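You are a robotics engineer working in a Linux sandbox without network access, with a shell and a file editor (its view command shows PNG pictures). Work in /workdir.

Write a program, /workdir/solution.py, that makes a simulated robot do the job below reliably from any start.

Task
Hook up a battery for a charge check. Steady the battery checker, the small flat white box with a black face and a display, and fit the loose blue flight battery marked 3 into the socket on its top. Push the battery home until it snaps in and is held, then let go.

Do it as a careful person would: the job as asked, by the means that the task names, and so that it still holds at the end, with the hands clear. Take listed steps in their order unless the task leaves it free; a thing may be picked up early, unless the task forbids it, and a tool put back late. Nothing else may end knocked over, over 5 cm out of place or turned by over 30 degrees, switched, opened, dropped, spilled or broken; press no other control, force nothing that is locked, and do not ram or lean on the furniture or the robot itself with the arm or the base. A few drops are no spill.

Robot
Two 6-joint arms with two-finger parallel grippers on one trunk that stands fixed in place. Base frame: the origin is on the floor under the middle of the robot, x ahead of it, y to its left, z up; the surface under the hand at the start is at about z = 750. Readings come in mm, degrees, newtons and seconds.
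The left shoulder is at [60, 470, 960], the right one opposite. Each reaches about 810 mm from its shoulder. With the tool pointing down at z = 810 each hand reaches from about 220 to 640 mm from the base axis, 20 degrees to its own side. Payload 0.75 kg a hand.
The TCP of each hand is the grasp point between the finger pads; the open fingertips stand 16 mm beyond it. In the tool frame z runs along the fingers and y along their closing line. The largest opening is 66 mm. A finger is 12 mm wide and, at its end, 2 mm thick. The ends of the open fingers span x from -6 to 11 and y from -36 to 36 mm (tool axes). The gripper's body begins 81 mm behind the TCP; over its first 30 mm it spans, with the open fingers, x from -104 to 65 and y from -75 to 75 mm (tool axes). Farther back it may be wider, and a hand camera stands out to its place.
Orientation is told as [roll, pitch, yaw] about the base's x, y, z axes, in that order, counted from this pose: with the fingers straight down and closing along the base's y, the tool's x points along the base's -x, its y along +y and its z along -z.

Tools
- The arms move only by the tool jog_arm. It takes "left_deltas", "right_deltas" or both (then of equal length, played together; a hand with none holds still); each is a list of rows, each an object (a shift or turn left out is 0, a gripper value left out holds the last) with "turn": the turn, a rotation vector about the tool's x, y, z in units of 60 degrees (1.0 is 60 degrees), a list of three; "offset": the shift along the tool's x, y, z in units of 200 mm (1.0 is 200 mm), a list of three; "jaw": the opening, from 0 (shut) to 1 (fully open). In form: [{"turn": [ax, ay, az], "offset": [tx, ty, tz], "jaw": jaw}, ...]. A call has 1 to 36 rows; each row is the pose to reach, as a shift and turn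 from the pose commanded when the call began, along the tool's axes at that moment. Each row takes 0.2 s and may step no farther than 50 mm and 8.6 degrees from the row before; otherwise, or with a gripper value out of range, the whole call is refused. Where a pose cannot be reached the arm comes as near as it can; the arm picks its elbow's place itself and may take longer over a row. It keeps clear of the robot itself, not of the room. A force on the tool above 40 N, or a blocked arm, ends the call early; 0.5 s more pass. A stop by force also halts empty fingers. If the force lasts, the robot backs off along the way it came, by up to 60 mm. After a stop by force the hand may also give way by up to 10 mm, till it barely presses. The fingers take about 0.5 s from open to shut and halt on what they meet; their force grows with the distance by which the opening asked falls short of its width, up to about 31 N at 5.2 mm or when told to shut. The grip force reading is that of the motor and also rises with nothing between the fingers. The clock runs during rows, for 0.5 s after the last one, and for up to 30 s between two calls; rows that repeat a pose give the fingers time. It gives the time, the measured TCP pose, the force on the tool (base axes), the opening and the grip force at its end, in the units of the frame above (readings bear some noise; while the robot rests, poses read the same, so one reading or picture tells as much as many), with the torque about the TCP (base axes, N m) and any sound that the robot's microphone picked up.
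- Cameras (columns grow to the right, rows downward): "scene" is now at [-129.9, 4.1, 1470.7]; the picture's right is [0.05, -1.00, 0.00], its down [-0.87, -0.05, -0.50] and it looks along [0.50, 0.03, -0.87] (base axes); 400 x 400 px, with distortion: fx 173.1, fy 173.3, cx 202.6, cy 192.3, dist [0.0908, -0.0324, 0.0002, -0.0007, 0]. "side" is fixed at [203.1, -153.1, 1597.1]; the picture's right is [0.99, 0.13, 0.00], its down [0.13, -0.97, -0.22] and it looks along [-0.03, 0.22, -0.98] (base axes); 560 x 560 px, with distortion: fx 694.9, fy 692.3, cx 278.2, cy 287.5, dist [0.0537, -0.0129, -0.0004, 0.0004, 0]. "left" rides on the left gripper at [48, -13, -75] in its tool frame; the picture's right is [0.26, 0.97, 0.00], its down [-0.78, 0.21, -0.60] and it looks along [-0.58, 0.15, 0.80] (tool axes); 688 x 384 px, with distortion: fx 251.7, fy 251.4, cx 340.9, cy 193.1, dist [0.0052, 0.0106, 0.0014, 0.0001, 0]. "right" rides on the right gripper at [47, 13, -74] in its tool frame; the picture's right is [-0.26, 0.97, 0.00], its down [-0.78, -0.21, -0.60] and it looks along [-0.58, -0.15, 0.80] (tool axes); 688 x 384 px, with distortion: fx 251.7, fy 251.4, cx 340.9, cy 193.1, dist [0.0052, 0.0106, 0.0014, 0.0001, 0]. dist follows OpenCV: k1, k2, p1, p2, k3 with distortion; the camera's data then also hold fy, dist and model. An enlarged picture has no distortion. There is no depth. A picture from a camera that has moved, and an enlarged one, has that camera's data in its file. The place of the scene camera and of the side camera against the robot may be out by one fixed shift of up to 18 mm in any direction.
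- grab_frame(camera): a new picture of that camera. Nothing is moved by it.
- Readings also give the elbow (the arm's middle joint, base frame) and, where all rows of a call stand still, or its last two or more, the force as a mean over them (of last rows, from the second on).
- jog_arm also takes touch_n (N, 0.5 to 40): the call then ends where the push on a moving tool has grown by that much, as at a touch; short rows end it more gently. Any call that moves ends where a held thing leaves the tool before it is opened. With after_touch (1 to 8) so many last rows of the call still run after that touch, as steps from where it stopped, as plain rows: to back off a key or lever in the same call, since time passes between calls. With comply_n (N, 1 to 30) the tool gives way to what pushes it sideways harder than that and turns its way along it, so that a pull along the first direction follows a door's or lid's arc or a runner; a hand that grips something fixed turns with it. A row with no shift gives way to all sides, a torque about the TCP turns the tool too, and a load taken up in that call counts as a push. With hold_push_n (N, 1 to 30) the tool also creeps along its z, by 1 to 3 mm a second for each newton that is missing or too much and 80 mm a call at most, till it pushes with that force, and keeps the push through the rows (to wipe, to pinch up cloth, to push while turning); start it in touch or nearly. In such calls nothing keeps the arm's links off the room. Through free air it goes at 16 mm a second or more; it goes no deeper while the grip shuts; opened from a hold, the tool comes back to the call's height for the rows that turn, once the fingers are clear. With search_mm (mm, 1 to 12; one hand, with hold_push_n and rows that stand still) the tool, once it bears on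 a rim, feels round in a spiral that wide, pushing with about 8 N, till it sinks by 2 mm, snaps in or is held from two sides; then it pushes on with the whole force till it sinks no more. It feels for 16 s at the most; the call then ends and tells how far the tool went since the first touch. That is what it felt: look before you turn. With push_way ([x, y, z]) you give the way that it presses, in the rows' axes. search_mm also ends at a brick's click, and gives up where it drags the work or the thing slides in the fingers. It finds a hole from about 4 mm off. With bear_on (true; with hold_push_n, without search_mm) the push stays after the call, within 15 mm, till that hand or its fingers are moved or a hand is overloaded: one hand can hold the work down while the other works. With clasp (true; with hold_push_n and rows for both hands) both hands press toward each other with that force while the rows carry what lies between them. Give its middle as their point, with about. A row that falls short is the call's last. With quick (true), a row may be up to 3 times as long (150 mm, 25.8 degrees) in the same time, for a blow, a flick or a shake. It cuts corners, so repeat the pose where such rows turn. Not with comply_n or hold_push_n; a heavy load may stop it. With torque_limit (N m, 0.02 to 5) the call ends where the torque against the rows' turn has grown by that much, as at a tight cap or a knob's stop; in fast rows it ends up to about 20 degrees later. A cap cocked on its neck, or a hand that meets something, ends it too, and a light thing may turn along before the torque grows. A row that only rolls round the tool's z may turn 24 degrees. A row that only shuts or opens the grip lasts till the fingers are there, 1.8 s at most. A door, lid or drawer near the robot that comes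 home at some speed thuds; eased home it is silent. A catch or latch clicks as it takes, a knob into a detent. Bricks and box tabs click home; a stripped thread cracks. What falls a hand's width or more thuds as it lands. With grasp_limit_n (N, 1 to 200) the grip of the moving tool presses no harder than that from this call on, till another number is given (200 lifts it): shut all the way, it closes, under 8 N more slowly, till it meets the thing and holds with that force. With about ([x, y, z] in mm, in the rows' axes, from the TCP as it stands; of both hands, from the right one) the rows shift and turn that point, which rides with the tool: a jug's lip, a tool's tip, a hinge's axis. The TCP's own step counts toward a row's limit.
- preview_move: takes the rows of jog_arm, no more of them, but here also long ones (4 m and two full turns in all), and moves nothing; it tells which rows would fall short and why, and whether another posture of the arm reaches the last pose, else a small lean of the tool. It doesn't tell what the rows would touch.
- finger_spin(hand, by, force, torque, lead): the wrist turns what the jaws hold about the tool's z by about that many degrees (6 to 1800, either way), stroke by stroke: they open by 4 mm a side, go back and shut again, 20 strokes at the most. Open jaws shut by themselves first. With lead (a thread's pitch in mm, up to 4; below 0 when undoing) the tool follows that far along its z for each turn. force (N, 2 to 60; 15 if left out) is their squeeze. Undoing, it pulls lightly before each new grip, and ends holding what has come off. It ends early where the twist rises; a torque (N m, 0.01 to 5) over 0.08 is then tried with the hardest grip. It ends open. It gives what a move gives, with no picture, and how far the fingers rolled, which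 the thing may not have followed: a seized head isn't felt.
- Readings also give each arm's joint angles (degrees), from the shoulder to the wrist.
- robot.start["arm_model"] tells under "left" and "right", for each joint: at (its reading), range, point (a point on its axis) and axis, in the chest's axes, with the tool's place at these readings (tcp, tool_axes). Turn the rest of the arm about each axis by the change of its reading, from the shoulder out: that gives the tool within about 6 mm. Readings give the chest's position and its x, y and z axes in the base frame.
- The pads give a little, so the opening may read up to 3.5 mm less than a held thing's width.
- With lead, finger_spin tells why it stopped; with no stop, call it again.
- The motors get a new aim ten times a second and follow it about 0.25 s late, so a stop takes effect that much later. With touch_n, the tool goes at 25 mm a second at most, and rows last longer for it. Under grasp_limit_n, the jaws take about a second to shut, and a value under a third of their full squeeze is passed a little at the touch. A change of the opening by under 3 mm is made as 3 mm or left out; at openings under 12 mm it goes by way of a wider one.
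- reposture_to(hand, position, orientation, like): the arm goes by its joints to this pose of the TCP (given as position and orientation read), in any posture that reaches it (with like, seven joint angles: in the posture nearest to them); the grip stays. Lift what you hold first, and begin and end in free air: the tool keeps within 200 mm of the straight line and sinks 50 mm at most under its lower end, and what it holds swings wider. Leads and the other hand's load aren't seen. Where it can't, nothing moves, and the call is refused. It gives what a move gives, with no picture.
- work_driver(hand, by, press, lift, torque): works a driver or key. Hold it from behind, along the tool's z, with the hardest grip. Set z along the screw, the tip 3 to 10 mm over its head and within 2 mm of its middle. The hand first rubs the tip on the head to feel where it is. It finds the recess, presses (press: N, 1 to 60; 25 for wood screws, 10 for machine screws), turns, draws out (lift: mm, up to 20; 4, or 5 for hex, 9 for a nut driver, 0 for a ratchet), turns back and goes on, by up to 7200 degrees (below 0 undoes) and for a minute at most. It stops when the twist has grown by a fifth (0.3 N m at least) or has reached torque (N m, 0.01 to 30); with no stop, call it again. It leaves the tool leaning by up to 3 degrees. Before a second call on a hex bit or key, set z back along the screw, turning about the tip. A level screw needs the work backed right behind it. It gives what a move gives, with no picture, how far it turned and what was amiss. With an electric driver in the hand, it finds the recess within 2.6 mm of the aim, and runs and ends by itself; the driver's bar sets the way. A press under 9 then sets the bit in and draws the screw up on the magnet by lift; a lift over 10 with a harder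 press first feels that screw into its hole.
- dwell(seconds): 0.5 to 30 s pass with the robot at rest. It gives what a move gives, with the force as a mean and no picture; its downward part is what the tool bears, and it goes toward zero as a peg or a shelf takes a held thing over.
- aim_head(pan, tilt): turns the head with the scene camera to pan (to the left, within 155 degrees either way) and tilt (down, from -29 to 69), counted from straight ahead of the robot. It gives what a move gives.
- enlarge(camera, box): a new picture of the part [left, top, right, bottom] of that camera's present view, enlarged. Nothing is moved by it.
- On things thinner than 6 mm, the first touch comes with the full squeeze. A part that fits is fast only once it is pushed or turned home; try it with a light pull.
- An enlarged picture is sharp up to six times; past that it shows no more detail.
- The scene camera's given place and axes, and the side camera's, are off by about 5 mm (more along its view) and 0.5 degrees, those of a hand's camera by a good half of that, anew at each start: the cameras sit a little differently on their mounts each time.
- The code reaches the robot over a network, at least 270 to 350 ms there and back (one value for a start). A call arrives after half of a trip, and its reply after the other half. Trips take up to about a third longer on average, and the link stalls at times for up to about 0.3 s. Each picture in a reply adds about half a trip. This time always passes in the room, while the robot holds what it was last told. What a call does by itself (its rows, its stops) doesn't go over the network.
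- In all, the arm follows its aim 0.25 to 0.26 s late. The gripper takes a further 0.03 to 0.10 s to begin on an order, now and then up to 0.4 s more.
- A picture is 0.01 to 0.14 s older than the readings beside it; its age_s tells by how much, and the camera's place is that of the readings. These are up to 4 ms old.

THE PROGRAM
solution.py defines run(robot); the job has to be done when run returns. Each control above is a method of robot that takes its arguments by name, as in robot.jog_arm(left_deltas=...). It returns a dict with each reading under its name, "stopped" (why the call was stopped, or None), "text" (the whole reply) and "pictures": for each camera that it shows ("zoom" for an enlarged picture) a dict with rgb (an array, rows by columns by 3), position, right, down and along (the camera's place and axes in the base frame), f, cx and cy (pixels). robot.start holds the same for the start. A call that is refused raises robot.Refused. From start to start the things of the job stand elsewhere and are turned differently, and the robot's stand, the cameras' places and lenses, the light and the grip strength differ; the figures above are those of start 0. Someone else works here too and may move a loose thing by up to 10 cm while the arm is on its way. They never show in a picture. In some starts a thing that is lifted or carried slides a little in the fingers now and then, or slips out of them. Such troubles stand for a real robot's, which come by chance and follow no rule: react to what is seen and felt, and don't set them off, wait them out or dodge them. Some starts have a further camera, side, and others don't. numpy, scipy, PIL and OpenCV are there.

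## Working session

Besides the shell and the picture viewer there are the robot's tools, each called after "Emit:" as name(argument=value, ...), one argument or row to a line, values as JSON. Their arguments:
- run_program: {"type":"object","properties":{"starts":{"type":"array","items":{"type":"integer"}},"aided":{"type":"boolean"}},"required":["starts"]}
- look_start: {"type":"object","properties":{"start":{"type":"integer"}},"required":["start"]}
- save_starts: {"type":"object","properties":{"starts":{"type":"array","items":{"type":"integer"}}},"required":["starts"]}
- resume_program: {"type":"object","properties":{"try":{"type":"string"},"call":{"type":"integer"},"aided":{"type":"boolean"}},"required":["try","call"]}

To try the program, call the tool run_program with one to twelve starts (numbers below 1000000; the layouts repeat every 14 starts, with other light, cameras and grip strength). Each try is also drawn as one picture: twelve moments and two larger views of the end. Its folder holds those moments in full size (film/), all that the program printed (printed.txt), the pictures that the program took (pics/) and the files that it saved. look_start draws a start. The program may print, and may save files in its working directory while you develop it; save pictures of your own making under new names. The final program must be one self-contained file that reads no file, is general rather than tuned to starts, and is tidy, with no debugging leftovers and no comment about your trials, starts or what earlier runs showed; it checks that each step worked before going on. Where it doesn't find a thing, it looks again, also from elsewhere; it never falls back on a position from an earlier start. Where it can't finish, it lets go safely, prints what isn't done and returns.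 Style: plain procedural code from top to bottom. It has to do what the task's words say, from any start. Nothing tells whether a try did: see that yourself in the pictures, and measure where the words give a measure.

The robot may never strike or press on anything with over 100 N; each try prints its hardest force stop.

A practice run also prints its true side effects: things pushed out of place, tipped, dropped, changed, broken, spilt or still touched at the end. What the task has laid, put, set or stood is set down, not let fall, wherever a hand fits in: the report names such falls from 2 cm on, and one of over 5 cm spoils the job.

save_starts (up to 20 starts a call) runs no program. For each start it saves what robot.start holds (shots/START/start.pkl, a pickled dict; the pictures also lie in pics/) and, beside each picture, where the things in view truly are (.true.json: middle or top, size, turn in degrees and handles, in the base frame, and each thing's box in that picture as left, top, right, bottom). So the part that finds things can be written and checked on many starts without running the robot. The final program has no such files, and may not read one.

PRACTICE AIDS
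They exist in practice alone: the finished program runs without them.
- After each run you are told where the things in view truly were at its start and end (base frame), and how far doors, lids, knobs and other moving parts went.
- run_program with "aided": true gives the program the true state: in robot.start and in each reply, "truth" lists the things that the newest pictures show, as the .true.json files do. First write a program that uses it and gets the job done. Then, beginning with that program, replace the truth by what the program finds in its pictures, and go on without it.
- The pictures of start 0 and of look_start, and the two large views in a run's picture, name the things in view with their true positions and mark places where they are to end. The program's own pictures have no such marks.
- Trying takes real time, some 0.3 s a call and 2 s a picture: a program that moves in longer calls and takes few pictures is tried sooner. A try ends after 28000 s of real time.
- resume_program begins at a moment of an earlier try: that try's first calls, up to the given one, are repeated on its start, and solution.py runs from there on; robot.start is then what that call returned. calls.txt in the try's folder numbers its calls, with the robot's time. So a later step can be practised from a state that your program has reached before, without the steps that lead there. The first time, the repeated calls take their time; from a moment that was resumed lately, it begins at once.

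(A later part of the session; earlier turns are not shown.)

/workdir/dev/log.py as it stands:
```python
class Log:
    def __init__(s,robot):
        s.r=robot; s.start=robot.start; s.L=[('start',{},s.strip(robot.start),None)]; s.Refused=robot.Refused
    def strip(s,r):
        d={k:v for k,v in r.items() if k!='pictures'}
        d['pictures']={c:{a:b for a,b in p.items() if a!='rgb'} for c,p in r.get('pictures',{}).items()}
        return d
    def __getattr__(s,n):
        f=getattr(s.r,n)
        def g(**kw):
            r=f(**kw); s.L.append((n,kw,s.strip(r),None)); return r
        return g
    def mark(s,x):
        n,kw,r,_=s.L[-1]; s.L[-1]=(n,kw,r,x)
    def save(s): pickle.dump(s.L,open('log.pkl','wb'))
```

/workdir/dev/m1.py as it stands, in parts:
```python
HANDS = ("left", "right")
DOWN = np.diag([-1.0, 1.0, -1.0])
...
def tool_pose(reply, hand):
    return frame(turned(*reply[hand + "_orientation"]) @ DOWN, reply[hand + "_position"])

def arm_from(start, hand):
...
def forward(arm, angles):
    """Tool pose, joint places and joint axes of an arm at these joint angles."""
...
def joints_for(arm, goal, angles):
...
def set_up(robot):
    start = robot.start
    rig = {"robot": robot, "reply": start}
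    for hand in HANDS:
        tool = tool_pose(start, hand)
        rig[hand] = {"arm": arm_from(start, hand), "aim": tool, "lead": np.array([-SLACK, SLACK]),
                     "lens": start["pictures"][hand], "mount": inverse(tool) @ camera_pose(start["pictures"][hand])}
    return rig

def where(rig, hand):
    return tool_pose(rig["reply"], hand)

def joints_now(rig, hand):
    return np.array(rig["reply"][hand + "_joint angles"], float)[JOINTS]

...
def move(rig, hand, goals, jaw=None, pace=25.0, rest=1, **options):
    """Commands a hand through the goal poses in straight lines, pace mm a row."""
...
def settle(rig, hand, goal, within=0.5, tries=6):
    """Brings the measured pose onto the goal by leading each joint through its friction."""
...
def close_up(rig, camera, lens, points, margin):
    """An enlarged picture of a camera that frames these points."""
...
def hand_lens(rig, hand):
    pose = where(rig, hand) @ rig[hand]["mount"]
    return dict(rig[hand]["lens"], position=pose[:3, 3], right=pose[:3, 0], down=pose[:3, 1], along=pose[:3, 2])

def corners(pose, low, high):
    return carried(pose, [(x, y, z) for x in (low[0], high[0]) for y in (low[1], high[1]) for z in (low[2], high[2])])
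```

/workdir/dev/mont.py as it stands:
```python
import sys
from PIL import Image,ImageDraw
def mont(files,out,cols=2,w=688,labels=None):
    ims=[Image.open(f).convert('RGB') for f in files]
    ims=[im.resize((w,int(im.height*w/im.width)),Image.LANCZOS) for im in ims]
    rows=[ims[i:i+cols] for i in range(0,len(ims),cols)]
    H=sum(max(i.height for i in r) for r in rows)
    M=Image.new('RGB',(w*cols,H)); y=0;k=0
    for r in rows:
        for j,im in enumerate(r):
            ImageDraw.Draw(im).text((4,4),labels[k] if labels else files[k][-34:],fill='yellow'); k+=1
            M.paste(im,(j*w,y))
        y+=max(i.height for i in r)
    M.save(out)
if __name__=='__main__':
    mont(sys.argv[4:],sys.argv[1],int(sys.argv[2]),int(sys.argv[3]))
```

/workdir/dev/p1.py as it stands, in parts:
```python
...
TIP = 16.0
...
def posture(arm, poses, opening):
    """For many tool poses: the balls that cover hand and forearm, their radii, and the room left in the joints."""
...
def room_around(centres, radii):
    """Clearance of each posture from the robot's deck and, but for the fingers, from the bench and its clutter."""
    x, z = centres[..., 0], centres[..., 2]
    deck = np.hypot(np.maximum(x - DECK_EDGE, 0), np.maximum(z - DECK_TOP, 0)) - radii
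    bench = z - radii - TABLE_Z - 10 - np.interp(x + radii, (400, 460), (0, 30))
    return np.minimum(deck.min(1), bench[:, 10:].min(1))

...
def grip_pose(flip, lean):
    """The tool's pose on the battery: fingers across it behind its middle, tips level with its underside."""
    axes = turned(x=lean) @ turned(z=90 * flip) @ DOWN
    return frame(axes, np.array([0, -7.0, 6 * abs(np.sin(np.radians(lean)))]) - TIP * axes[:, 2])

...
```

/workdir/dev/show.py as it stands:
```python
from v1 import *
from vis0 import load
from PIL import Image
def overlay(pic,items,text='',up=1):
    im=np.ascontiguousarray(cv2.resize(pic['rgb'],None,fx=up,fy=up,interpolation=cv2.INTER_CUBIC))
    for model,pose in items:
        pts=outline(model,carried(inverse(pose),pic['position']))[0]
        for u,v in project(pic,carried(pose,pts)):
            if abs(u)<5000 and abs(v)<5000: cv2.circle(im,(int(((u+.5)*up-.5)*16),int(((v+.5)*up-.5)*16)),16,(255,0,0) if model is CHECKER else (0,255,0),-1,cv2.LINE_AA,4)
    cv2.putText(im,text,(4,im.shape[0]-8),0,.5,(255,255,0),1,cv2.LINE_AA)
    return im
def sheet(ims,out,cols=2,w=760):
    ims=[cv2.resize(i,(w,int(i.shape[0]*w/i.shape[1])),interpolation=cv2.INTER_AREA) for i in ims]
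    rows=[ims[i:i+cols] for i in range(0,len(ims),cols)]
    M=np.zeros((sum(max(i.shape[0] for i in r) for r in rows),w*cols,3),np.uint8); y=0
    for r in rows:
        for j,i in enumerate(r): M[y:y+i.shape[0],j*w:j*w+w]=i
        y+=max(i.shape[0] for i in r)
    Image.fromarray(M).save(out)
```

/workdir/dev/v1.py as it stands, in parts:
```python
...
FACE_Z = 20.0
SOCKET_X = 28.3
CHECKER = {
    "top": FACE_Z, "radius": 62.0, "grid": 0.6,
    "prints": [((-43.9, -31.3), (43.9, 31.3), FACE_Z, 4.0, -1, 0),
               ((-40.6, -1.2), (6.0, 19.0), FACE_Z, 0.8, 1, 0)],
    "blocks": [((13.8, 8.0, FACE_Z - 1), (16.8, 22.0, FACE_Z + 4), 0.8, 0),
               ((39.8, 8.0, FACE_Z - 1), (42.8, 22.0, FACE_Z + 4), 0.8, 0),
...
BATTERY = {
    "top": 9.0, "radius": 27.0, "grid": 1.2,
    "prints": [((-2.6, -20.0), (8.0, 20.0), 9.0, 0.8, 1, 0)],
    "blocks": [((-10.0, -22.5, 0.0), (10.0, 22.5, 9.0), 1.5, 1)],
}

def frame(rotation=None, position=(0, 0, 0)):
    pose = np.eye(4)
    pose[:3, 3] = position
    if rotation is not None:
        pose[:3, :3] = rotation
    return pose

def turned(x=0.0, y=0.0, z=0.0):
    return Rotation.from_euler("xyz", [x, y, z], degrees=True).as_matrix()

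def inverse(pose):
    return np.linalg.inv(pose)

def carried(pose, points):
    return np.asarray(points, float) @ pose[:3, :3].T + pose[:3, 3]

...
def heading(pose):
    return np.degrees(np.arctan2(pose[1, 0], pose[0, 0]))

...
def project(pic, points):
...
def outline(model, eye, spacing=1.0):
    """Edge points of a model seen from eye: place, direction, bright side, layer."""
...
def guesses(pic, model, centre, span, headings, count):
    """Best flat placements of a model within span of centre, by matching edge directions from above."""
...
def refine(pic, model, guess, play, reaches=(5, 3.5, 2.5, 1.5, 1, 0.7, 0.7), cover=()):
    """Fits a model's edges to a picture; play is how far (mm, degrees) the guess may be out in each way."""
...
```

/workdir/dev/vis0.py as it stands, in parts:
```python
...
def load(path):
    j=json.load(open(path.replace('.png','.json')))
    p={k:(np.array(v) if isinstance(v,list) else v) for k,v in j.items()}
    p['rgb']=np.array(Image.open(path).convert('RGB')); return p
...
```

```bash
cd /workdir; sed -i '/if DEBUG: print/d' dev/m1.py; cat > dev/a1.py <<'EOF'

CHECKER["box"] = ((-47.5, -35, 10), (47.5, 35, 29))
BATTERY["box"] = ((-10, -23, 0), (10, 23, 9))
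UP = np.array([0, 0, 1.0])

def raised(pose, height):
    return frame(None, UP * height) @ pose

def fingers(rig, hand):
    half = rig["reply"][hand + "_width"] / 2
    boxes = []
    for wide, thick, near, far in ((7, 6, 4, 17), (10, 14, -15, 4), (15, 26, -45, -15)):
        boxes += [(where(rig, hand), (-wide, half, near), (wide, half + thick, far)),
                  (where(rig, hand), (-wide, -half - thick, near), (wide, -half, far))]
    return boxes

def locate(pic, model, expect, span, spread, play, cover=()):
    tries = [expect] if span < 20 else []
    if span:
        tries += guesses(pic, model, expect[:3, 3], span, heading(expect) + np.arange(-spread, spread + 1, 5), 3)
    return max((refine(pic, model, guess, play, cover=cover) for guess in tries), key=lambda fit: fit[1])

def hand_look(rig, hand, model, expect, span, spread=10):
    lens = hand_lens(rig, hand)
    low, high = np.array(model["box"]) + np.outer([-1, 1], [span, span, 0])
    pic = close_up(rig, hand, lens, corners(expect, low, high), 12)
    pose, score = locate(pic, model, expect, span, spread, [8, 8, 8, 3, 3, 8], fingers(rig, hand))
    note(rig, pic, [(model, pose)], f"{hand} look {score:.2f}")
    return pose, score

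def travel(rig, hand, goal, jaw=None):
    arm = rig[hand]["arm"]
    start = joints_for(arm, rig[hand]["aim"], joints_now(rig, hand))
    end = solve(arm, goal)
    poses = [forward(arm, start + (end - start) * part)[0] for part in np.linspace(0, 1, 9)[1:]]
    for pose, z in zip(poses, np.linspace(rig[hand]["aim"][2, 3], goal[2, 3], 9)[1:]):
        pose[2, 3] = z
    return move(rig, hand, poses, jaw)

def solve(arm, goal):
    for roll in (0, 110, -110):
        seed = arm["rest"].copy()
        seed[5] = roll
        angles = joints_for(arm, goal, seed)
        if angles is not None:
            angles = (angles + 180) % 360 - 180
            if angles[4] > 0 and angles[2] > 0:
                return angles
EOF
cat > dev/dbg.py <<'EOF'
import pickle
from PIL import Image
np.set_printoptions(precision=1,suppress=True,linewidth=200)
NOTES=[]
def note(rig,pic,items,text):
    im=np.ascontiguousarray(pic['rgb'].copy())
    for model,pose in items:
        pts=outline(model,carried(inverse(pose),pic['position']),1.5)[0]
        for u,v in project(pic,carried(pose,pts)):
            if abs(u)<5000 and abs(v)<5000: cv2.circle(im,(int(u*16),int(v*16)),16,(255,0,0) if model is CHECKER else (0,255,0),-1,cv2.LINE_AA,4)
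    text=f"{len(NOTES)} t{rig['reply']['time']:.0f} "+text
    cv2.putText(im,text,(4,im.shape[0]-8),0,.6,(255,255,0),1,cv2.LINE_AA)
    Image.fromarray(im).save(f'note{len(NOTES):03d}.jpg',quality=90)
    NOTES.append(({k:v for k,v in pic.items()},[('C' if m is CHECKER else 'B',p) for m,p in items],text,{k:v for k,v in rig['reply'].items() if k!='pictures'}))
    print(text,' | '.join(pp(p) for _,p in items))
def pp(T): return f"{T[:3,3]} {Rotation.from_matrix(T[:3,:3]).as_euler('xyz',degrees=True)}"
def truth(r,name):
    for t in r.get('truth',[]):
        if name in t['name']: return frame(turned(z=t['yaw']),[*t['centre'][:2],750])
def extra(r):
    return [l for l in r['text'].split('\n') if not any(l.startswith(k) for k in ('time','left_','right_','chest','head')) and 'allow a turn' not in l]
EOF
cat > dev/e2.py <<'EOF'
def prep(robot,fit,hold,flip,lean,way,slean,roll,spot=(-34,0)):
    rig=set_up(robot); C=truth(robot.start,'checker'); B=truth(robot.start,'number 3')
    grip=grip_pose(flip,lean)
    move(rig,hold,[frame(DOWN,[300,-330 if hold=='right' else 330,950])])
    travel(rig,fit,raised(B@grip,90))
    move(rig,fit,[raised(B@grip,55)])
    B,s=hand_look(rig,fit,BATTERY,B,40)
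    move(rig,fit,[raised(B@grip,25)],jaw=32/66)
    settle(rig,fit,raised(B@grip,18),1.0,3)
    B,s=hand_look(rig,fit,BATTERY,B,5)
    settle(rig,fit,raised(B@grip,6),1.0,3)
    B,s=hand_look(rig,fit,BATTERY,B,5)
    settle(rig,fit,raised(B@grip,0.5),1.0,3)
    B,s=hand_look(rig,fit,BATTERY,B,5)
    print('grip err',pp(inverse(B@grip)@where(rig,fit)))
    r=move(rig,fit,[rig[fit]['aim']],jaw=0,rest=4); print(r[fit+'_width'],r[fit+'_grip_force'],extra(r))
    r=move(rig,fit,[raised(rig[fit]['aim'],55)]); print(r[fit+'_width'],r[fit+'_grip_force'],extra(r))
    B,s=hand_look(rig,fit,BATTERY,where(rig,fit)@inverse(grip),5)
    held=inverse(where(rig,fit))@B
    print('held',pp(grip@held))
    axes=turned(z=way)@turned(y=slean)@turned(z=roll)@DOWN
    sp=frame(axes,np.array([*spot,FACE_Z+2])-TIP*axes[:,2])
    travel(rig,hold,raised(C@sp,110)); print(extra(rig['reply']))
    move(rig,hold,[raised(C@sp,50)@frame(None,[0,0,-20])])
    Ch,s=hand_look(rig,hold,CHECKER,C,40)
    move(rig,hold,[raised(Ch@sp,20)],jaw=0); settle(rig,hold,raised(Ch@sp,12),1.5,2)
    Ch,s=hand_look(rig,hold,CHECKER,Ch,5)
    settle(rig,hold,raised(Ch@sp,3),1.5,2)
    print('before',rig['reply'][hold+'_force'],pp(where(rig,hold)))
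    r=move(rig,hold,[rig[hold]['aim']],rest=14,hold_push_n=15,bear_on=True,push_way=(-UP@rig[hold]['aim'][:3,:3]).tolist()); print(extra(r),r[hold+'_force'],pp(where(rig,hold)))
    Ch,s=hand_look(rig,hold,CHECKER,Ch,5)
    print('tip on checker',pp(inverse(Ch)@where(rig,hold)@frame(None,[0,0,TIP])))
    at=lambda y,z: frame(None,[SOCKET_X,y,FACE_Z+z])
    travel(rig,fit,C@at(-25,40)@inverse(held)); print(extra(rig['reply']))
    span=35
    for y,z in ((-22,14),(-20,5),(-19,1.5),(-18,0.5),(-12,0.3),(-5,0)):
        pic=close_up(rig,fit,hand_lens(rig,fit),np.r_[corners(C,*CHECKER['box']),corners(where(rig,fit)@held,*BATTERY['box'])],12+span)
        B,sb=refine(pic,BATTERY,where(rig,fit)@held,[2,2,2,2,2,2],cover=fingers(rig,fit))
        C,sc=locate(pic,CHECKER,C,span,10,[8,8,8,3,3,8],fingers(rig,fit)+[(B,*BATTERY['box'])]); span=0
        note(rig,pic,[(CHECKER,C),(BATTERY,B)],f'align {sc:.2f} {sb:.2f}')
        held=inverse(where(rig,fit))@B
        print('   rel',pp(inverse(C@at(0,0))@B),'held',pp(grip@held),extra(rig['reply']))
        settle(rig,fit,C@at(y,z)@inverse(held),0.8,3)
    return rig,C,held,grip
def run(robot):
    robot=Log(robot)
    try:
        fit,hold='left','right'
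        rig,C,held,grip=prep(robot,fit,hold,-1,15,180,50,135)
        for k in range(14):
            r=move(rig,fit,[frame(None,C[:3,1]*5)@rig[fit]['aim']])
            pic=close_up(rig,fit,hand_lens(rig,fit),np.r_[corners(C,*CHECKER['box']),corners(where(rig,fit)@held,*BATTERY['box'])],12)
            B,sb=refine(pic,BATTERY,where(rig,fit)@held,[2,2,2,2,2,2],cover=fingers(rig,fit))
            C,sc=locate(pic,CHECKER,C,0,10,[8,8,8,3,3,8],fingers(rig,fit)+[(B,*BATTERY['box'])])
            note(rig,pic,[(CHECKER,C),(BATTERY,B)],f'push {sc:.2f} {sb:.2f}')
            print('   rel',pp(inverse(C@frame(None,[SOCKET_X,0,FACE_Z]))@B),'F',np.array(r[fit+'_force'])@C[:3,:3],np.array(r[hold+'_force'])@C[:3,:3],extra(r))
            if 'click' in r['text'] or 'snap' in r['text']: break
    finally:
        robot.save(); pickle.dump(NOTES,open('notes.pkl','wb'))
EOF
cat dev/v1.py dev/m1.py dev/p1.py dev/a1.py dev/log.py dev/dbg.py dev/e2.py > solution.py
```

```text
(no output)
```

Emit:
run_program(
  starts=[3],
  aided=true,
)

```text
start 3: the program ran to its end; ended at 108 s after 82 calls; force stops 0; side effects: pack is still touched; picture: runs/006_start3/film.png
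truly, at the start (base frame, mm): battery checker middle [284.0, -10.0, 764.0], turned 76.0 degrees; bench scale tare button middle [474.0, -155.0, 769.0], slid to -0.0 (shut 0.0, open 2.0); bench scale middle [560.0, -100.0, 759.0], turned -90.0 degrees; white remote elevator stick middle [515.0, 230.0, 803.0], turned to 0.0 degrees (shut 0.0, open 22.0); white remote right steering trim button middle [496.0, 230.0, 786.0], slid to -0.0 (shut 0.0, open 1.0); white remote flight mode switch middle [490.0, 276.0, 787.0], slid to 4.0 (shut 0.0, open 8.0); white remote aileron gimbal middle [515.0, 230.0, 786.0], turned to 0.0 degrees (shut -22.0, open 22.0); white remote throttle stick middle [502.0, 319.0, 802.0], turned to -0.0 degrees (shut 0.0, open 32.0); white remote power button middle [508.0, 276.0, 786.0], slid to -0.0 (shut 0.0, open 1.0); number 3 flight battery middle [300.0, 100.0, 754.0], turned -90.0 degrees; remote control middle [488.0, 274.0, 768.0], turned -85.0 degrees; white remote rudder gimbal middle [508.0, 320.0, 786.0], turned to 0.0 degrees (shut -22.0, open 22.0); balsa sheet middle [540.0, -330.0, 753.0], turned -96.0 degrees; balsa offcut middle [689.0, -44.0, 753.0], turned -98.0 degrees; port sport plane propeller middle [711.0, 50.0, 796.0], turned to -0.0 degrees (shut 0.0, open 360.0); spare wing panel middle [695.0, -330.0, 754.0], turned -90.0 degrees
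truly, at the end (base frame, mm): battery checker middle [248.0, -69.0, 764.0], turned 77.0 degrees; number 3 flight battery middle [235.0, 8.0, 759.0], turned 77.0 degrees; bench scale tare button middle [474.0, -155.0, 769.0], slid to -0.0 (shut 0.0, open 2.0); bench scale middle [560.0, -100.0, 759.0], turned -90.0 degrees; white remote right steering trim button middle [496.0, 230.0, 786.0], slid to -0.0 (shut 0.0, open 1.0); white remote aileron gimbal middle [515.0, 230.0, 786.0], turned to 0.0 degrees (shut -22.0, open 22.0); white remote elevator stick middle [515.0, 230.0, 803.0], turned to 0.0 degrees (shut 0.0, open 22.0); white remote flight mode switch middle [490.0, 276.0, 787.0], slid to 4.0 (shut 0.0, open 8.0); remote control middle [488.0, 274.0, 768.0], turned -85.0 degrees; white remote power button middle [508.0, 276.0, 786.0], slid to -0.0 (shut 0.0, open 1.0); balsa sheet middle [540.0, -330.0, 753.0], turned -96.0 degrees; white remote throttle stick middle [502.0, 319.0, 802.0], turned to -0.0 degrees (shut 0.0, open 32.0); white remote rudder gimbal middle [508.0, 320.0, 786.0], turned to 0.0 degrees (shut -22.0, open 22.0); balsa offcut middle [689.0, -44.0, 753.0], turned -98.0 degrees
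truly, parts that move: bench scale tare button slides from 0 (shut) to 2 (open) mm: -0 at the start, -0 to -0 on the way, -0 at the end; white remote elevator stick turns from 0 (shut) to 22 (open) degrees: 0 at the start, 0 to 0 on the way, 0 at the end; white remote right steering trim button slides from 0 (shut) to 1 (open) mm: -0 at the start, -0 to -0 on the way, -0 at the end; white remote flight mode switch slides from 0 (shut) to 8 (open) mm: 4 at the start, 4 to 4 on the way, 4 at the end; white remote aileron gimbal turns from -22 (shut) to 22 (open) degrees: 0 at the start, 0 to 0 on the way, 0 at the end; white remote throttle stick turns from 0 (shut) to 32 (open) degrees: -0 at the start, -0 to -0 on the way, -0 at the end; white remote power button slides from 0 (shut) to 1 (open) mm: -0 at the start, -0 to -0 on the way, -0 at the end; white remote rudder gimbal turns from -22 (shut) to 22 (open) degrees: 0 at the start, 0 to 0 on the way, 0 at the end
 [298.3  -4.1 770.1] [ 0.1 -0.5 79.3]
   rel [ 1.9 -1.4 -5.1] [ 0.3 -0.4 -0.2] F [-12.9 -12.   -1.6] [-0.3 -6.2  7.5] []
15 t85 push 0.17 0.87 [292.5 -34.2 752.1] [ 0.2  0.9 79.2] | [292.6  -1.  762.6] [ 0.6 -1.1 79.2]
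   rel [ 4.2  6.1 -9. ] [ 0.4 -2.  -0. ] F [-22.4 -21.1  -5.8] [-0.4 -5.9  6.5] []
16 t86 push 0.13 0.89 [292.7 -34.1 751.4] [ 0.7  0.5 79.5] | [287.    0.7 761.6] [ 0.8 -1.2 79.2]
   rel [ 4.8 12.1 -9.7] [ 0.1 -1.7 -0.3] F [-22.9 -21.6  -6.8] [-0.4 -6.5  7.4] []
17 t88 push 0.12 0.91 [293.2 -34.  751.5] [ 1.   0.6 79.2] | [283.    1.4 761.5] [ 0.7 -1.2 79.3]
   rel [  4.5  16.9 -10. ] [-0.3 -1.8  0.1] F [-22.6 -21.3  -5.6] [ 0.3 -5.9  7.4] []
18 t90 push 0.12 0.88 [293.6 -34.4 751.2] [ 1.   1.5 78.4] | [278.2   3.1 762. ] [ 0.6 -1.2 79.3]
   rel [ 5.  22.8 -8.6] [-0.4 -2.7  0.9] F [-20.9 -20.4  -6. ] [ 0.2 -6.8  7.2] []
19 t92 push 0.16 0.90 [292.7 -36.8 750.7] [ 1.3 -0.3 78.6] | [273.5   3.5 762.2] [ 0.8 -1.3 79.3]
   rel [ 7.5 27.  -9.3] [-0.5 -1.   0.7] F [-22.3 -19.5  -6. ] [-0.  -7.1  7.6] []
20 t94 push 0.13 0.88 [291.9 -37.1 753.1] [ 1.1  0.3 77.6] | [268.6   4.9 762.8] [ 0.6 -1.3 79.2]
   rel [  7.7  31.9 -10.7] [-0.5 -1.5  1.7] F [-21.  -19.9  -5.2] [ 1.2 -6.   6.3] []
21 t96 push 0.11 0.90 [292.5 -37.8 752.4] [ 0.5  0.8 78. ] | [263.9   5.2 762.6] [ 0.7 -1.3 79.2]
   rel [ 7.6 37.  -9.6] [ 0.2 -2.1  1.3] F [-21.3 -19.7  -6.6] [ 0.4 -7.   7.2] []
22 t98 push 0.12 0.86 [291.8 -38.7 752.6] [ 0.9  0.4 78.6] | [258.8   7.1 762.3] [ 0.6 -1.3 79.2]
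   rel [ 10.   41.4 -10.6] [-0.3 -1.7  0.6] F [-20.6 -18.5  -7. ] [ 1.2 -7.   6.7] []
23 t100 push 0.08 0.84 [291.9 -36.8 753. ] [ 0.8  0.5 79.4] | [254.6   7.2 762.9] [ 0.5 -1.2 79.2]
   rel [  8.   44.9 -10.5] [-0.3 -1.7 -0.2] F [-20.2 -18.1  -6.7] [ 0.5 -7.   6.3] []
24 t102 push 0.07 0.85 [292.  -35.4 753.5] [ 0.9  0.5 79.5] | [248.7   8.2 763.4] [ 0.6 -1.2 79.2]
   rel [  6.6  50.7 -10.5] [-0.3 -1.8 -0.2] F [-19.6 -16.8  -5.4] [ 2.2 -6.7  5.8] []
25 t104 push 0.08 0.88 [291.3 -34.7 753.3] [ 0.8  0.6 81.3] | [244.1   8.3 763.5] [ 0.5 -1.2 79.2]
   rel [  6.9  53.3 -10.2] [-0.3 -1.8 -2. ] F [-20.8 -16.1  -6.7] [ 0.5 -6.9  5.5] []
26 t106 push 0.02 0.87 [290.5 -34.6 752.9] [ 0.8  0.6 79.9] | [239.6   9.8 763.4] [ 0.4 -1.2 79.2]
   rel [  6.4  58.  -10. ] [-0.3 -1.8 -0.6] F [-20.4 -16.4  -6.3] [ 0.8 -7.4  5.4] []
27 t108 push 0.00 0.91 [290.5 -34.6 752.9] [ 0.8  0.6 79.9] | [235.1  10.7 763.8] [ 0.4 -1.1 79.3]
   rel [ 6.5 62.6 -9.7] [-0.3 -1.7 -0.6] F [-19.2 -16.1  -5.9] [ 1.3 -7.3  5.4] []
```

```bash
cd /workdir; head -32 runs/006_start3/printed.txt | cut -c1-200; python3 dev/mont.py dev/a.png 4 420 runs/006_start3/note00[0-9].jpg runs/006_start3/note01[01].jpg
```

```text
0 t13 left look 0.79 [298.7 107.9 754.2] [ -0.9   0.6 -85.9]
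1 t20 left look 0.72 [301.6 107.9 753.6] [ -1.3   0.8 -85.8]
2 t23 left look 0.72 [301.9 107.3 753.7] [ -2.    0.9 -85.9]
3 t28 left look 0.75 [302.1 107.5 753.9] [ -2.1   1.1 -85.9]
grip err [-0.8  0.1  0.9] [-0.2  0.1 -0.2]
18.8 32.6 []
18.8 33.4 []
4 t32 left look 0.82 [299.1 113.7 801.6] [ -3.    2.6 -86.3]
held [0.1 0.8 1.2] [-0.6  0.4 -0.4]
[]
5 t39 right look 0.39 [265.3 -48.2 753.4] [-0.8 -2.8 74.4]
6 t43 right look 0.58 [268.5 -61.  756.7] [ 1.  -1.5 73.3]
before [10.1, 7.3, 9.0] [264.5 -90.  816.9] [ 135.2   36.3 -167.4]
["right hand out of reach, approached as far as the arm can: row 1 (row 1: the arm would meet the robot's body; short by 0.0 mm and 0.0 degrees)"] [8.8, 6.4, 8.9] [264.4 -90.2 816.8] [ 135.2   36.3 -1
7 t47 right look 0.86 [265.8 -69.4 756.2] [ 1.9 -2.1 73.4]
tip on checker [-5.3 -3.3 51.8] [138.6  36.9 121.2]
[]
8 t56 align 0.16 0.93 [289.7 -34.2 752.3] [ 0.2 -0.1 79.3] | [315.2  11.4 812.8] [-0.6  0.7 75.6]
   rel [ 21.4 -16.3  40.5] [-0.8  0.8 -3.7] held [-0.1  1.7  2.2] [-0.7  1.3 -0.4] []
9 t61 align 0.23 0.81 [290.6 -33.6 752. ] [ 0.2 -0.1 79.2] | [314.7  -7.9 776.9] [ 0.6 -1.3 79.2]
   rel [  1.5 -18.7   5. ] [ 0.4 -1.2 -0. ] held [0.2 1.7 1.2] [-1.   0.8 -0.4] []
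10 t66 align 0.21 0.87 [290.5 -33.7 752.6] [ 0.2 -0.  79.2] | [316.2 -10.2 778.1] [-0.  -0.  79.1]
   rel [ -0.4 -20.7   5.5] [-0.2  0.  -0.1] held [0.1 1.8 1.5] [-1.   0.9 -0.4] []
11 t69 align 0.22 0.84 [290.7 -33.6 753. ] [ 0.2  0.  79.2] | [314.6  -9.4 774. ] [ 0.3 -0.1 79.3]
   rel [ -0.1 -18.8   1. ] [ 0.1 -0.1  0. ] held [0.1 1.7 1.4] [-1.   0.8 -0.5] []
12 t71 align 0.22 0.82 [290.8 -33.8 752.9] [ 0.2 -0.  79.2] | [314.4  -9.6 773.2] [ 0.3 -0.  79.3]
   rel [ -0.1 -18.6   0.3] [0.1 0.  0.1] held [-0.   1.7  1.1] [-1.   0.7 -0.5] []
13 t76 align 0.16 0.85 [291.  -33.5 754.9] [ 0.2  0.2 79.3] | [307.7  -9.  775.5] [ 0.1  0.  79.2]
   rel [ -1.1 -11.7   0.8] [-0.1 -0.2 -0.1] held [0.  1.6 2. ] [-1.   0.7 -0.5] []
14 t83 push 0.16 0.85 [291.4 -33.5 755.2] [-0.2 -0.  79.4] | [298.3  -4.1 770.1] [ 0.1 -0.5 79.3]
   rel [ 1.9 -1.4 -5.1] [ 0.3 -0.4 -0.2] F [-12.9 -12.   -1.6] [-0.3 -6.2  7.5] []
15 t85 push 0.17 0.87 [292.5 -34.2 752.1] [ 0.2  0.9 79.2] | [292.6  -1.  762.6] [ 0.6 -1.1 79.2]
```

View /workdir/dev/a.png

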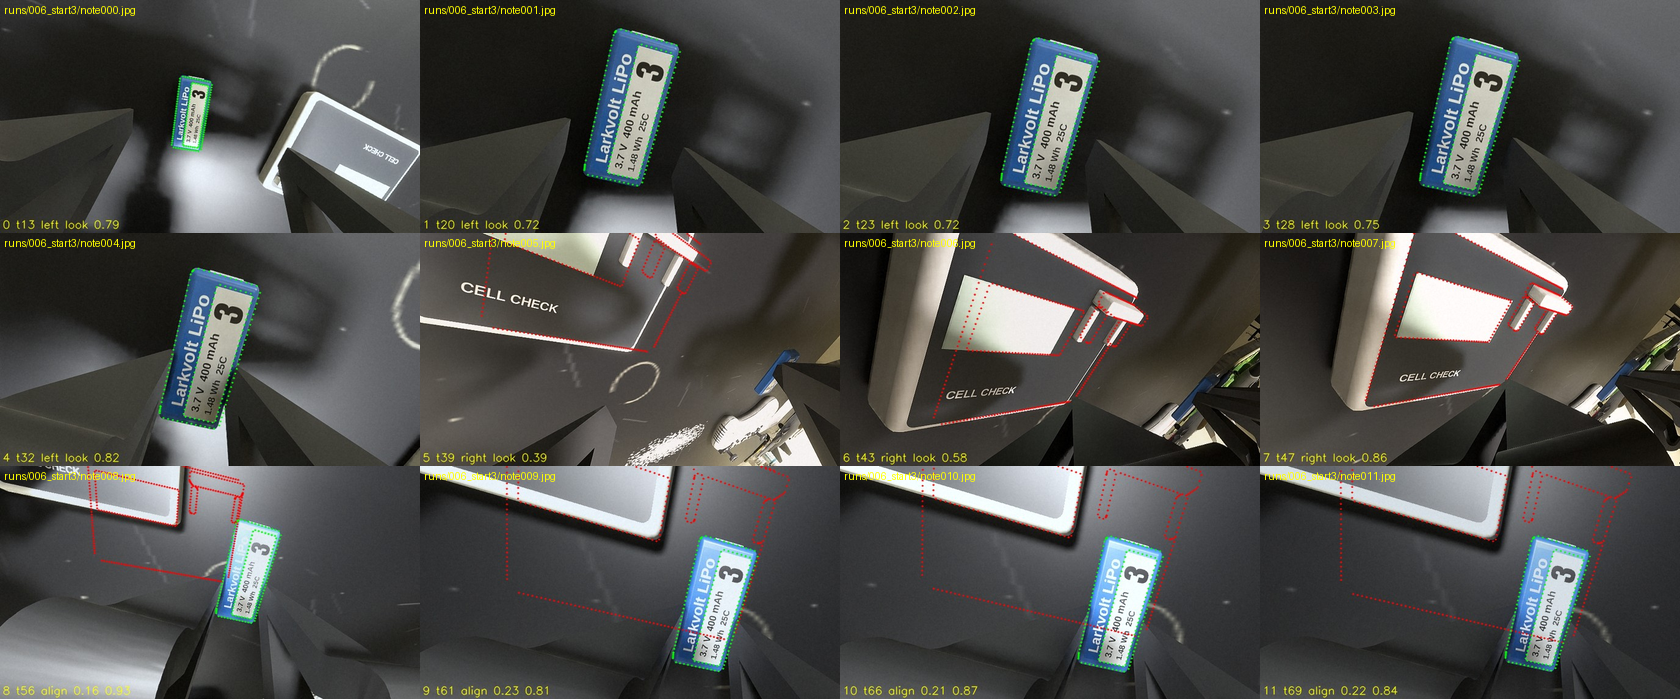

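```bash
cd /workdir; sed -i "s/fit,hold='left','right'/fit,hold='right','left'/; s/prep(robot,fit,hold,-1,15,180,50,135)/prep(robot,fit,hold,-1,0,140,45,135)/" dev/e2.py; cat dev/v1.py dev/m1.py dev/p1.py dev/a1.py dev/log.py dev/dbg.py dev/e2.py > solution.py; python3 - <<'EOF'
import sys,pickle; sys.path.insert(0,'dev')
from show import *
exec(open('dev/m1.py').read()); exec(open('dev/p1.py').read());exec(open('dev/a1.py').read())
st=pickle.load(open('shots/5/start.pkl','rb')); arms={h:arm_from(st,h) for h in HANDS}
C=frame(turned(z=-74),[277,-29,750]);B=frame(turned(z=-90),[300,50,750])
for flip in (1,-1):
  for T in (B@grip_pose(flip,0),C@frame(None,[28,0,20])@grip_pose(flip,0)):
    print(flip,solve(arms['right'],T),posture(arms['right'],T[None],20)[2])
for T,o in ((frame(turned(z=58)@DOWN,[222,-95,815]),66),(frame(turned(135.2,36.3,-167.4)@DOWN,[264,-90,810]),0)):
    c,r,room=posture(arms['right'],T[None],o); print(room_around(c,r), np.round(np.hypot(np.maximum(c[0,:,0]-180,0),np.maximum(c[0,:,2]-835,0))-r))
L=pickle.load(open('runs/006_start3/log.pkl','rb'))
for n,kw,r,m in L:
    if 'hold_push_n' in kw: 
        T=tool_pose(r,'right'); c,r,room=posture(arms['right'],T[None],0); print(np.round(np.hypot(np.maximum(c[0,:,0]-180,0),np.maximum(c[0,:,2]-835,0))-r))
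EOF
```

```text
1 [6.58552670e+01 5.85848108e+01 5.08707357e+01 3.95746337e-02
 7.05654639e+01 6.57894796e+01] [27.91594095]
1 [6.21159596e+01 3.65126208e+01 9.03660390e+01 3.57143868e-02
 5.31549131e+01 4.60408234e+01] [105.39808503]
-1 [ 6.58582161e+01  5.85772912e+01  5.08858573e+01 -4.70654260e-02
  7.05152429e+01 -1.14178713e+02] [27.91594095]
-1 [ 6.21181576e+01  3.65069559e+01  9.03770079e+01 -4.24068463e-02
  5.30818824e+01 -1.33910098e+02] [99.34428473]
[-2.92192385] [ 65.   7.  65.   3.  65.  -3.  65.  -2.  72.  20. 100.  83.  69.  58.
  54.  89.  74.  61.  55.  54.  44.  94. 100.  77. 110. 145. 170. 196.
 228.]
[-104.26663821] [ 76.  75.  78.  74.  81.  73.  83.  69.  88.  71. 106.  91.  76.  60.
  45. 129. 113.  98.  82.  67. 123.  47.  20.  80.  89.  95.  72.  48.
  28.]
[ 82.  81.  78.  75.  73.  66.  66.  52.  58.  45.  81.  69.  62.  60.
  64.  58.  44.  34.  33.  40.   2. 104. 121.  39.  49.  62. 101. 143.
 189.]
```

Emit:
run_program(
  starts=[5],
  aided=true,
)

```text
start 5: the program ran to its end; ended at 118 s after 88 calls; force stops 0; side effects: pack is still touched; picture: runs/007_start5/film.png
truly, at the start (base frame, mm): battery checker middle [277.0, -29.0, 764.0], turned -74.0 degrees; bench scale tare button middle [474.0, -205.0, 769.0], slid to -0.0 (shut 0.0, open 2.0); white remote flight mode switch middle [490.0, 226.0, 787.0], slid to 4.0 (shut 0.0, open 8.0); white remote throttle stick middle [502.0, 269.0, 802.0], turned to -0.0 degrees (shut 0.0, open 32.0); white remote elevator stick middle [515.0, 180.0, 803.0], turned to 0.0 degrees (shut 0.0, open 22.0); bench scale middle [560.0, -150.0, 759.0], turned -90.0 degrees; white remote power button middle [508.0, 226.0, 786.0], slid to -0.0 (shut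 0.0, open 1.0); white remote aileron gimbal middle [515.0, 180.0, 786.0], turned to 0.0 degrees (shut -22.0, open 22.0); white remote rudder gimbal middle [508.0, 270.0, 786.0], turned to 0.0 degrees (shut -22.0, open 22.0); remote control middle [488.0, 224.0, 768.0], turned -85.0 degrees; number 3 flight battery middle [300.0, 50.0, 754.0], turned -90.0 degrees; balsa sheet middle [540.0, -380.0, 753.0], turned -96.0 degrees; balsa offcut middle [689.0, -94.0, 753.0], turned -98.0 degrees; port sport plane propeller middle [711.0, 0.0, 796.0], turned to -0.0 degrees (shut 0.0, open 360.0); thrust stand knob middle [759.0, -97.0, 784.0], turned to 0.0 degrees (shut 0.0, open 180.0); thrust stand switch middle [759.0, -205.0, 780.0], slid to 0.0 (shut 0.0, open 10.0)
truly, at the end (base frame, mm): battery checker middle [278.0, -45.0, 764.0], turned -64.0 degrees; number 3 flight battery middle [332.0, -47.0, 787.0], turned -68.0 degrees; white remote elevator stick middle [515.0, 180.0, 803.0], turned to 0.0 degrees (shut 0.0, open 22.0); white remote aileron gimbal middle [515.0, 180.0, 786.0], turned to 0.0 degrees (shut -22.0, open 22.0); white remote flight mode switch middle [490.0, 226.0, 787.0], slid to 4.0 (shut 0.0, open 8.0); remote control middle [488.0, 224.0, 768.0], turned -85.0 degrees; white remote power button middle [508.0, 226.0, 786.0], slid to -0.0 (shut 0.0, open 1.0); bench scale tare button middle [474.0, -205.0, 769.0], slid to -0.0 (shut 0.0, open 2.0); white remote throttle stick middle [502.0, 269.0, 802.0], turned to -0.0 degrees (shut 0.0, open 32.0); white remote rudder gimbal middle [508.0, 270.0, 786.0], turned to 0.0 degrees (shut -22.0, open 22.0); bench scale middle [560.0, -150.0, 759.0], turned -90.0 degrees; port sport plane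 propeller middle [711.0, 0.0, 796.0], turned to -0.0 degrees (shut 0.0, open 360.0); starboard sport plane propeller middle [717.0, 128.0, 796.0], turned to -0.0 degrees (shut 0.0, open 360.0); balsa offcut middle [689.0, -94.0, 753.0], turned -98.0 degrees; sport plane middle [749.0, 63.0, 800.0], turned 88.0 degrees; thrust stand knob middle [759.0, -97.0, 784.0], turned to 0.0 degrees (shut 0.0, open 180.0)
truly, parts that move: bench scale tare button slides from 0 (shut) to 2 (open) mm: -0 at the start, -0 to -0 on the way, -0 at the end; white remote flight mode switch slides from 0 (shut) to 8 (open) mm: 4 at the start, 4 to 4 on the way, 4 at the end; white remote throttle stick turns from 0 (shut) to 32 (open) degrees: -0 at the start, -0 to -0 on the way, -0 at the end; white remote elevator stick turns from 0 (shut) to 22 (open) degrees: 0 at the start, 0 to 0 on the way, 0 at the end; white remote power button slides from 0 (shut) to 1 (open) mm: -0 at the start, -0 to -0 on the way, -0 at the end; white remote aileron gimbal turns from -22 (shut) to 22 (open) degrees: 0 at the start, 0 to 0 on the way, 0 at the end; white remote rudder gimbal turns from -22 (shut) to 22 (open) degrees: 0 at the start, 0 to 0 on the way, 0 at the end; port sport plane propeller turns from 0 (shut) to 360 (open) degrees: -0 at the start, -0 to -0 on the way, -0 at the end
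   1. ] [-1.2 -0.7  3.6] ['stops so far: 2']
16 t96 push 0.22 0.87 [260.3 -36.3 748.2] [  4.7   1.2 -66. ] | [281.1 -58.2 776.2] [  4.2   2.4 -68.5]
   rel [-0.4 12.4  7.6] [-0.4  1.1 -2.6] F [  9.8 -13.6   4. ] [ 0.1 -0.7  4.2] ['stops so far: 2']
17 t98 push 0.22 0.87 [261.4 -36.  747.5] [  5.    1.2 -65.6] | [285.6 -55.8 776.4] [  4.3   2.4 -68.5]
   rel [-0.8 16.4  8.2] [-0.6  0.9 -3. ] F [ 10.4 -13.6   2.7] [ 0.3 -0.6  4.2] ['stops so far: 2']
18 t100 push 0.19 0.88 [261.3 -35.2 746.3] [  4.9   1.5 -65.4] | [289.8 -54.4 776.6] [  4.6   2.4 -68.6]
   rel [ 0.3 20.5  9.4] [-0.2  0.6 -3.3] F [  9.9 -14.6   2.2] [ 0.2 -0.6  3.4] ['stops so far: 2']
19 t102 push 0.18 0.88 [260.4 -36.  745.9] [  4.6   1.6 -64.5] | [294.8 -52.3 777.3] [  4.5   2.4 -68.7]
   rel [ 0.2 26.5 10.2] [-0.   0.4 -4.2] F [  9.8 -14.    3. ] [ 0.7 -0.7  3.3] ['stops so far: 2']
20 t104 push 0.13 0.89 [260.7 -37.3 745.5] [  4.6   1.6 -62.1] | [298.8 -50.2 777.2] [  4.5   2.4 -68.6]
   rel [ 0.  30.1 10.2] [ 0.1  0.2 -6.5] F [  9.2 -15.3   3.5] [ 0.9 -1.4  3.7] ['stops so far: 2']
21 t105 push 0.08 0.85 [260.2 -37.6 745.7] [  4.7   1.6 -60.8] | [302.5 -48.3 777.1] [  4.3   2.2 -68.5]
   rel [ 0.9 34.2  9.5] [-0.1 -0.  -7.8] F [  8.8 -15.1   3. ] [ 0.3 -0.5  4. ] ['stops so far: 2']
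22 t107 push 0.03 0.87 [259.7 -36.8 746.1] [  4.7   1.6 -60.8] | [307.  -45.5 777.3] [  4.5   2.3 -68.6]
   rel [ 1.4 39.5  8.9] [ 0.   0.1 -7.9] F [  9.5 -16.    3.2] [ 1.2 -1.   4.5] ['stops so far: 2']
23 t109 push 0.05 0.85 [259.7 -36.3 746.1] [  4.7   1.5 -60.6] | [311.6 -42.9 778.2] [  4.7   2.4 -68.6]
   rel [ 2.1 44.5  9.4] [ 0.3  0.3 -8. ] F [  9.6 -16.4   2.8] [ 1.3 -0.9  4. ] ['stops so far: 2']
24 t111 push 0.08 0.87 [258.9 -35.9 746.4] [  4.7   1.4 -60.3] | [315.6 -41.1 779.5] [  4.7   2.4 -68.7]
   rel [ 3.4 49.3  9.9] [ 0.2  0.3 -8.4] F [  9.1 -16.7   3.2] [ 0.5 -0.5  4.1] ['stops so far: 2']
25 t113 push 0.13 0.84 [259.8 -34.  745.6] [  4.6   1.4 -60.3] | [320.5 -38.1 779.8] [  4.7   2.4 -68.6]
   rel [ 4.5 53.3 10.9] [ 0.4  0.4 -8.4] F [ 10.1 -16.6   4.4] [0.6 0.2 3.1] ['stops so far: 2']
26 t115 push 0.10 0.85 [259.8 -32.6 745.7] [  4.4   1.2 -60.1] | [325.4 -35.9 780.5] [  4.8   2.4 -68.7]
   rel [ 6.5 57.8 11.2] [ 0.6  0.5 -8.6] F [  8.8 -16.6   2.1] [ 1.9 -0.7  3.8] ['stops so far: 2']
27 t117 push 0.11 0.86 [260.3 -31.6 745.9] [  4.4   1.2 -60.1] | [329.1 -33.2 780.9] [  4.8   2.4 -68.7]
   rel [ 6.7 61.4 11. ] [ 0.6  0.6 -8.7] F [  9.7 -17.1   2.7] [ 1.  -0.8  4.3] ['stops so far: 2']
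```

```bash
cd /workdir; head -36 runs/007_start5/printed.txt | cut -c1-260; python3 dev/mont.py dev/a.png 4 420 runs/007_start5/note00[3-9].jpg runs/007_start5/note01[0-4].jpg
```

```text
0 t12 right look 0.59 [299.4  67.6 744.2] [ -0.8   0.9 -91.1]
1 t19 right look 0.68 [296.1  64.2 745.6] [  1.2   1.7 -91.8]
2 t23 right look 0.75 [295.1  64.3 745.9] [  0.2   2.8 -91.2]
3 t28 right look 0.77 [295.7  64.1 747.1] [  2.1   4.6 -91.3]
grip err [ 1.8 -1.3 -2.5] [-1.6 -1.9 -0. ]
19.0 23.9 []
19.0 23.9 []
4 t32 right look 0.82 [291.3  57.3 773.2] [  1.2   2.2 -91.3]
held [ 0.5 -0.9 -2. ] [ 1.8  1.8 -0. ]
['left hand out of reach, approached as far as the arm can: row 1 (row 1: the arm would meet the other arm; short by 11.0 mm and 5.0 degrees)', 'the right wrist leant on something, up to 7 N']
5 t40 left look 0.16 [279.9  -3.7 749.3] [  0.7  -0.2 -81.7]
6 t46 left look 0.06 [282.1  -8.5 749.9] [  0.3   0.2 -76.7]
before [-10.8, 6.0, 3.6] [361.3  99.8 871.6] [141.8   9.4   5.7]
['left hand out of reach, approached as far as the arm can: row 9 (row 9: joint 6 at its end (1 is at the shoulder); short by 0.0 mm and 0.0 degrees)', 'stops so far: 2'] [-8.7, 7.4, 6.3] [369.2  68.3 834. ] [142.4   9.7   6.1]
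7 t58 left look 0.00 [282.1  -8.5 749.9] [  0.3   0.2 -76.7]
tip on checker [-45.6  99.4  70.9] [142.1  10.   82.8]
['stops so far: 2']
8 t61 align 0.90 0.76 [267.3 -37.3 747.8] [  4.1   1.  -68.7] | [260.2 -76.1 785.7] [ -2.5  -3.6 -75.6]
   rel [  4.7 -17.9  19.8] [-6.4 -5.  -6.6] held [ 0.7 -1.3 -2.1] [0.7 2.  0.2] ['stops so far: 2']
9 t65 align 0.98 0.85 [265.2 -36.1 750.5] [  3.9   1.7 -68.6] | [254.7 -73.4 780.3] [  4.7   1.1 -68.5]
   rel [  1.6 -21.3  12.2] [ 0.8 -0.6  0.1] held [ 0.7 -1.5 -1.7] [ 1.1  2.2 -0.1] ['stops so far: 2']
10 t71 align 1.00 0.83 [264.9 -36.2 750.2] [  3.8   1.7 -68.6] | [256.6 -71.1 772.3] [  3.9   1.5 -67.6]
   rel [  0.5 -18.9   4.3] [ 0.1 -0.1  1. ] held [ 0.7 -1.  -1.9] [1.  2.3 0.1] ['stops so far: 2']
11 t75 align 0.96 0.83 [264.9 -36.2 750.2] [  3.8   1.7 -68.7] | [256.4 -71.1 769.2] [  3.6   1.8 -68.9]
   rel [  0.5 -19.2   1.1] [-0.2  0.1 -0.2] held [ 1.  -0.8 -1.8] [0.9 2.4 0.1] ['stops so far: 2']
12 t80 align 0.93 0.82 [264.2 -35.8 749.9] [  3.8   1.7 -68.9] | [257.3 -70.2 768.6] [  3.6   1.7 -68.6]
   rel [  0.7 -17.5   0.8] [-0.2 -0.   0.3] held [ 1.  -1.1 -2.1] [0.9 2.5 0.1] ['stops so far: 2']
13 t85 align 0.42 0.88 [264.1 -35.3 749.7] [  4.    1.6 -68.3] | [261.8 -67.7 768.6] [  3.2   2.  -69.2]
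   rel [  0.4 -12.7   0.7] [-0.7  0.3 -0.9] held [ 1.  -0.8 -2. ] [0.4 2.7 0.3] ['stops so far: 2']
14 t92 push 0.22 0.88 [261.9 -35.4 749.2] [  4.1   1.5 -66.6] | [270.1 -63.4 770.2] [  3.6   1.9 -68.6]
   rel [ 0.2 -2.   2. ] [-0.5  0.3 -2. ] F [-1.3  0.3 -0.7] [-0.8 -0.2  4.6] ['stops so far: 2']
15 t94 push 0.24 0.88 [261.6 -35.7 748.5] [  5.3   1.2 -66.9] | [275.6 -60.4 773.5] [  4.1   2.5 -68.6]
   rel [-0.6  5.6  5.2] [-1.1  1.2 -1.8] F [  8.8 -11.4   1. ] [-1.2 -0.7  3.6] ['stops so far: 2']
16 t96 push 0.22 0.87 [260.3 -36.3 748.2] [  4.7   1.2 -66. ] | [281.1 -58.2 776.2] [  4.2   2.4 -68.5]
   rel [-0.4 12.4  7.6] [-0.4  1.1 -2.6] F [  9.8 -13.6   4. ] [ 0.1 -0.7  4.2] ['stops so far: 2']
17 t98 push 0.22 0.87 [261.4 -36.  747.5] [  5.    1.2 -65.6] | [285.6 -55.8 776.4] [  4.3   2.4 -68.5]
```

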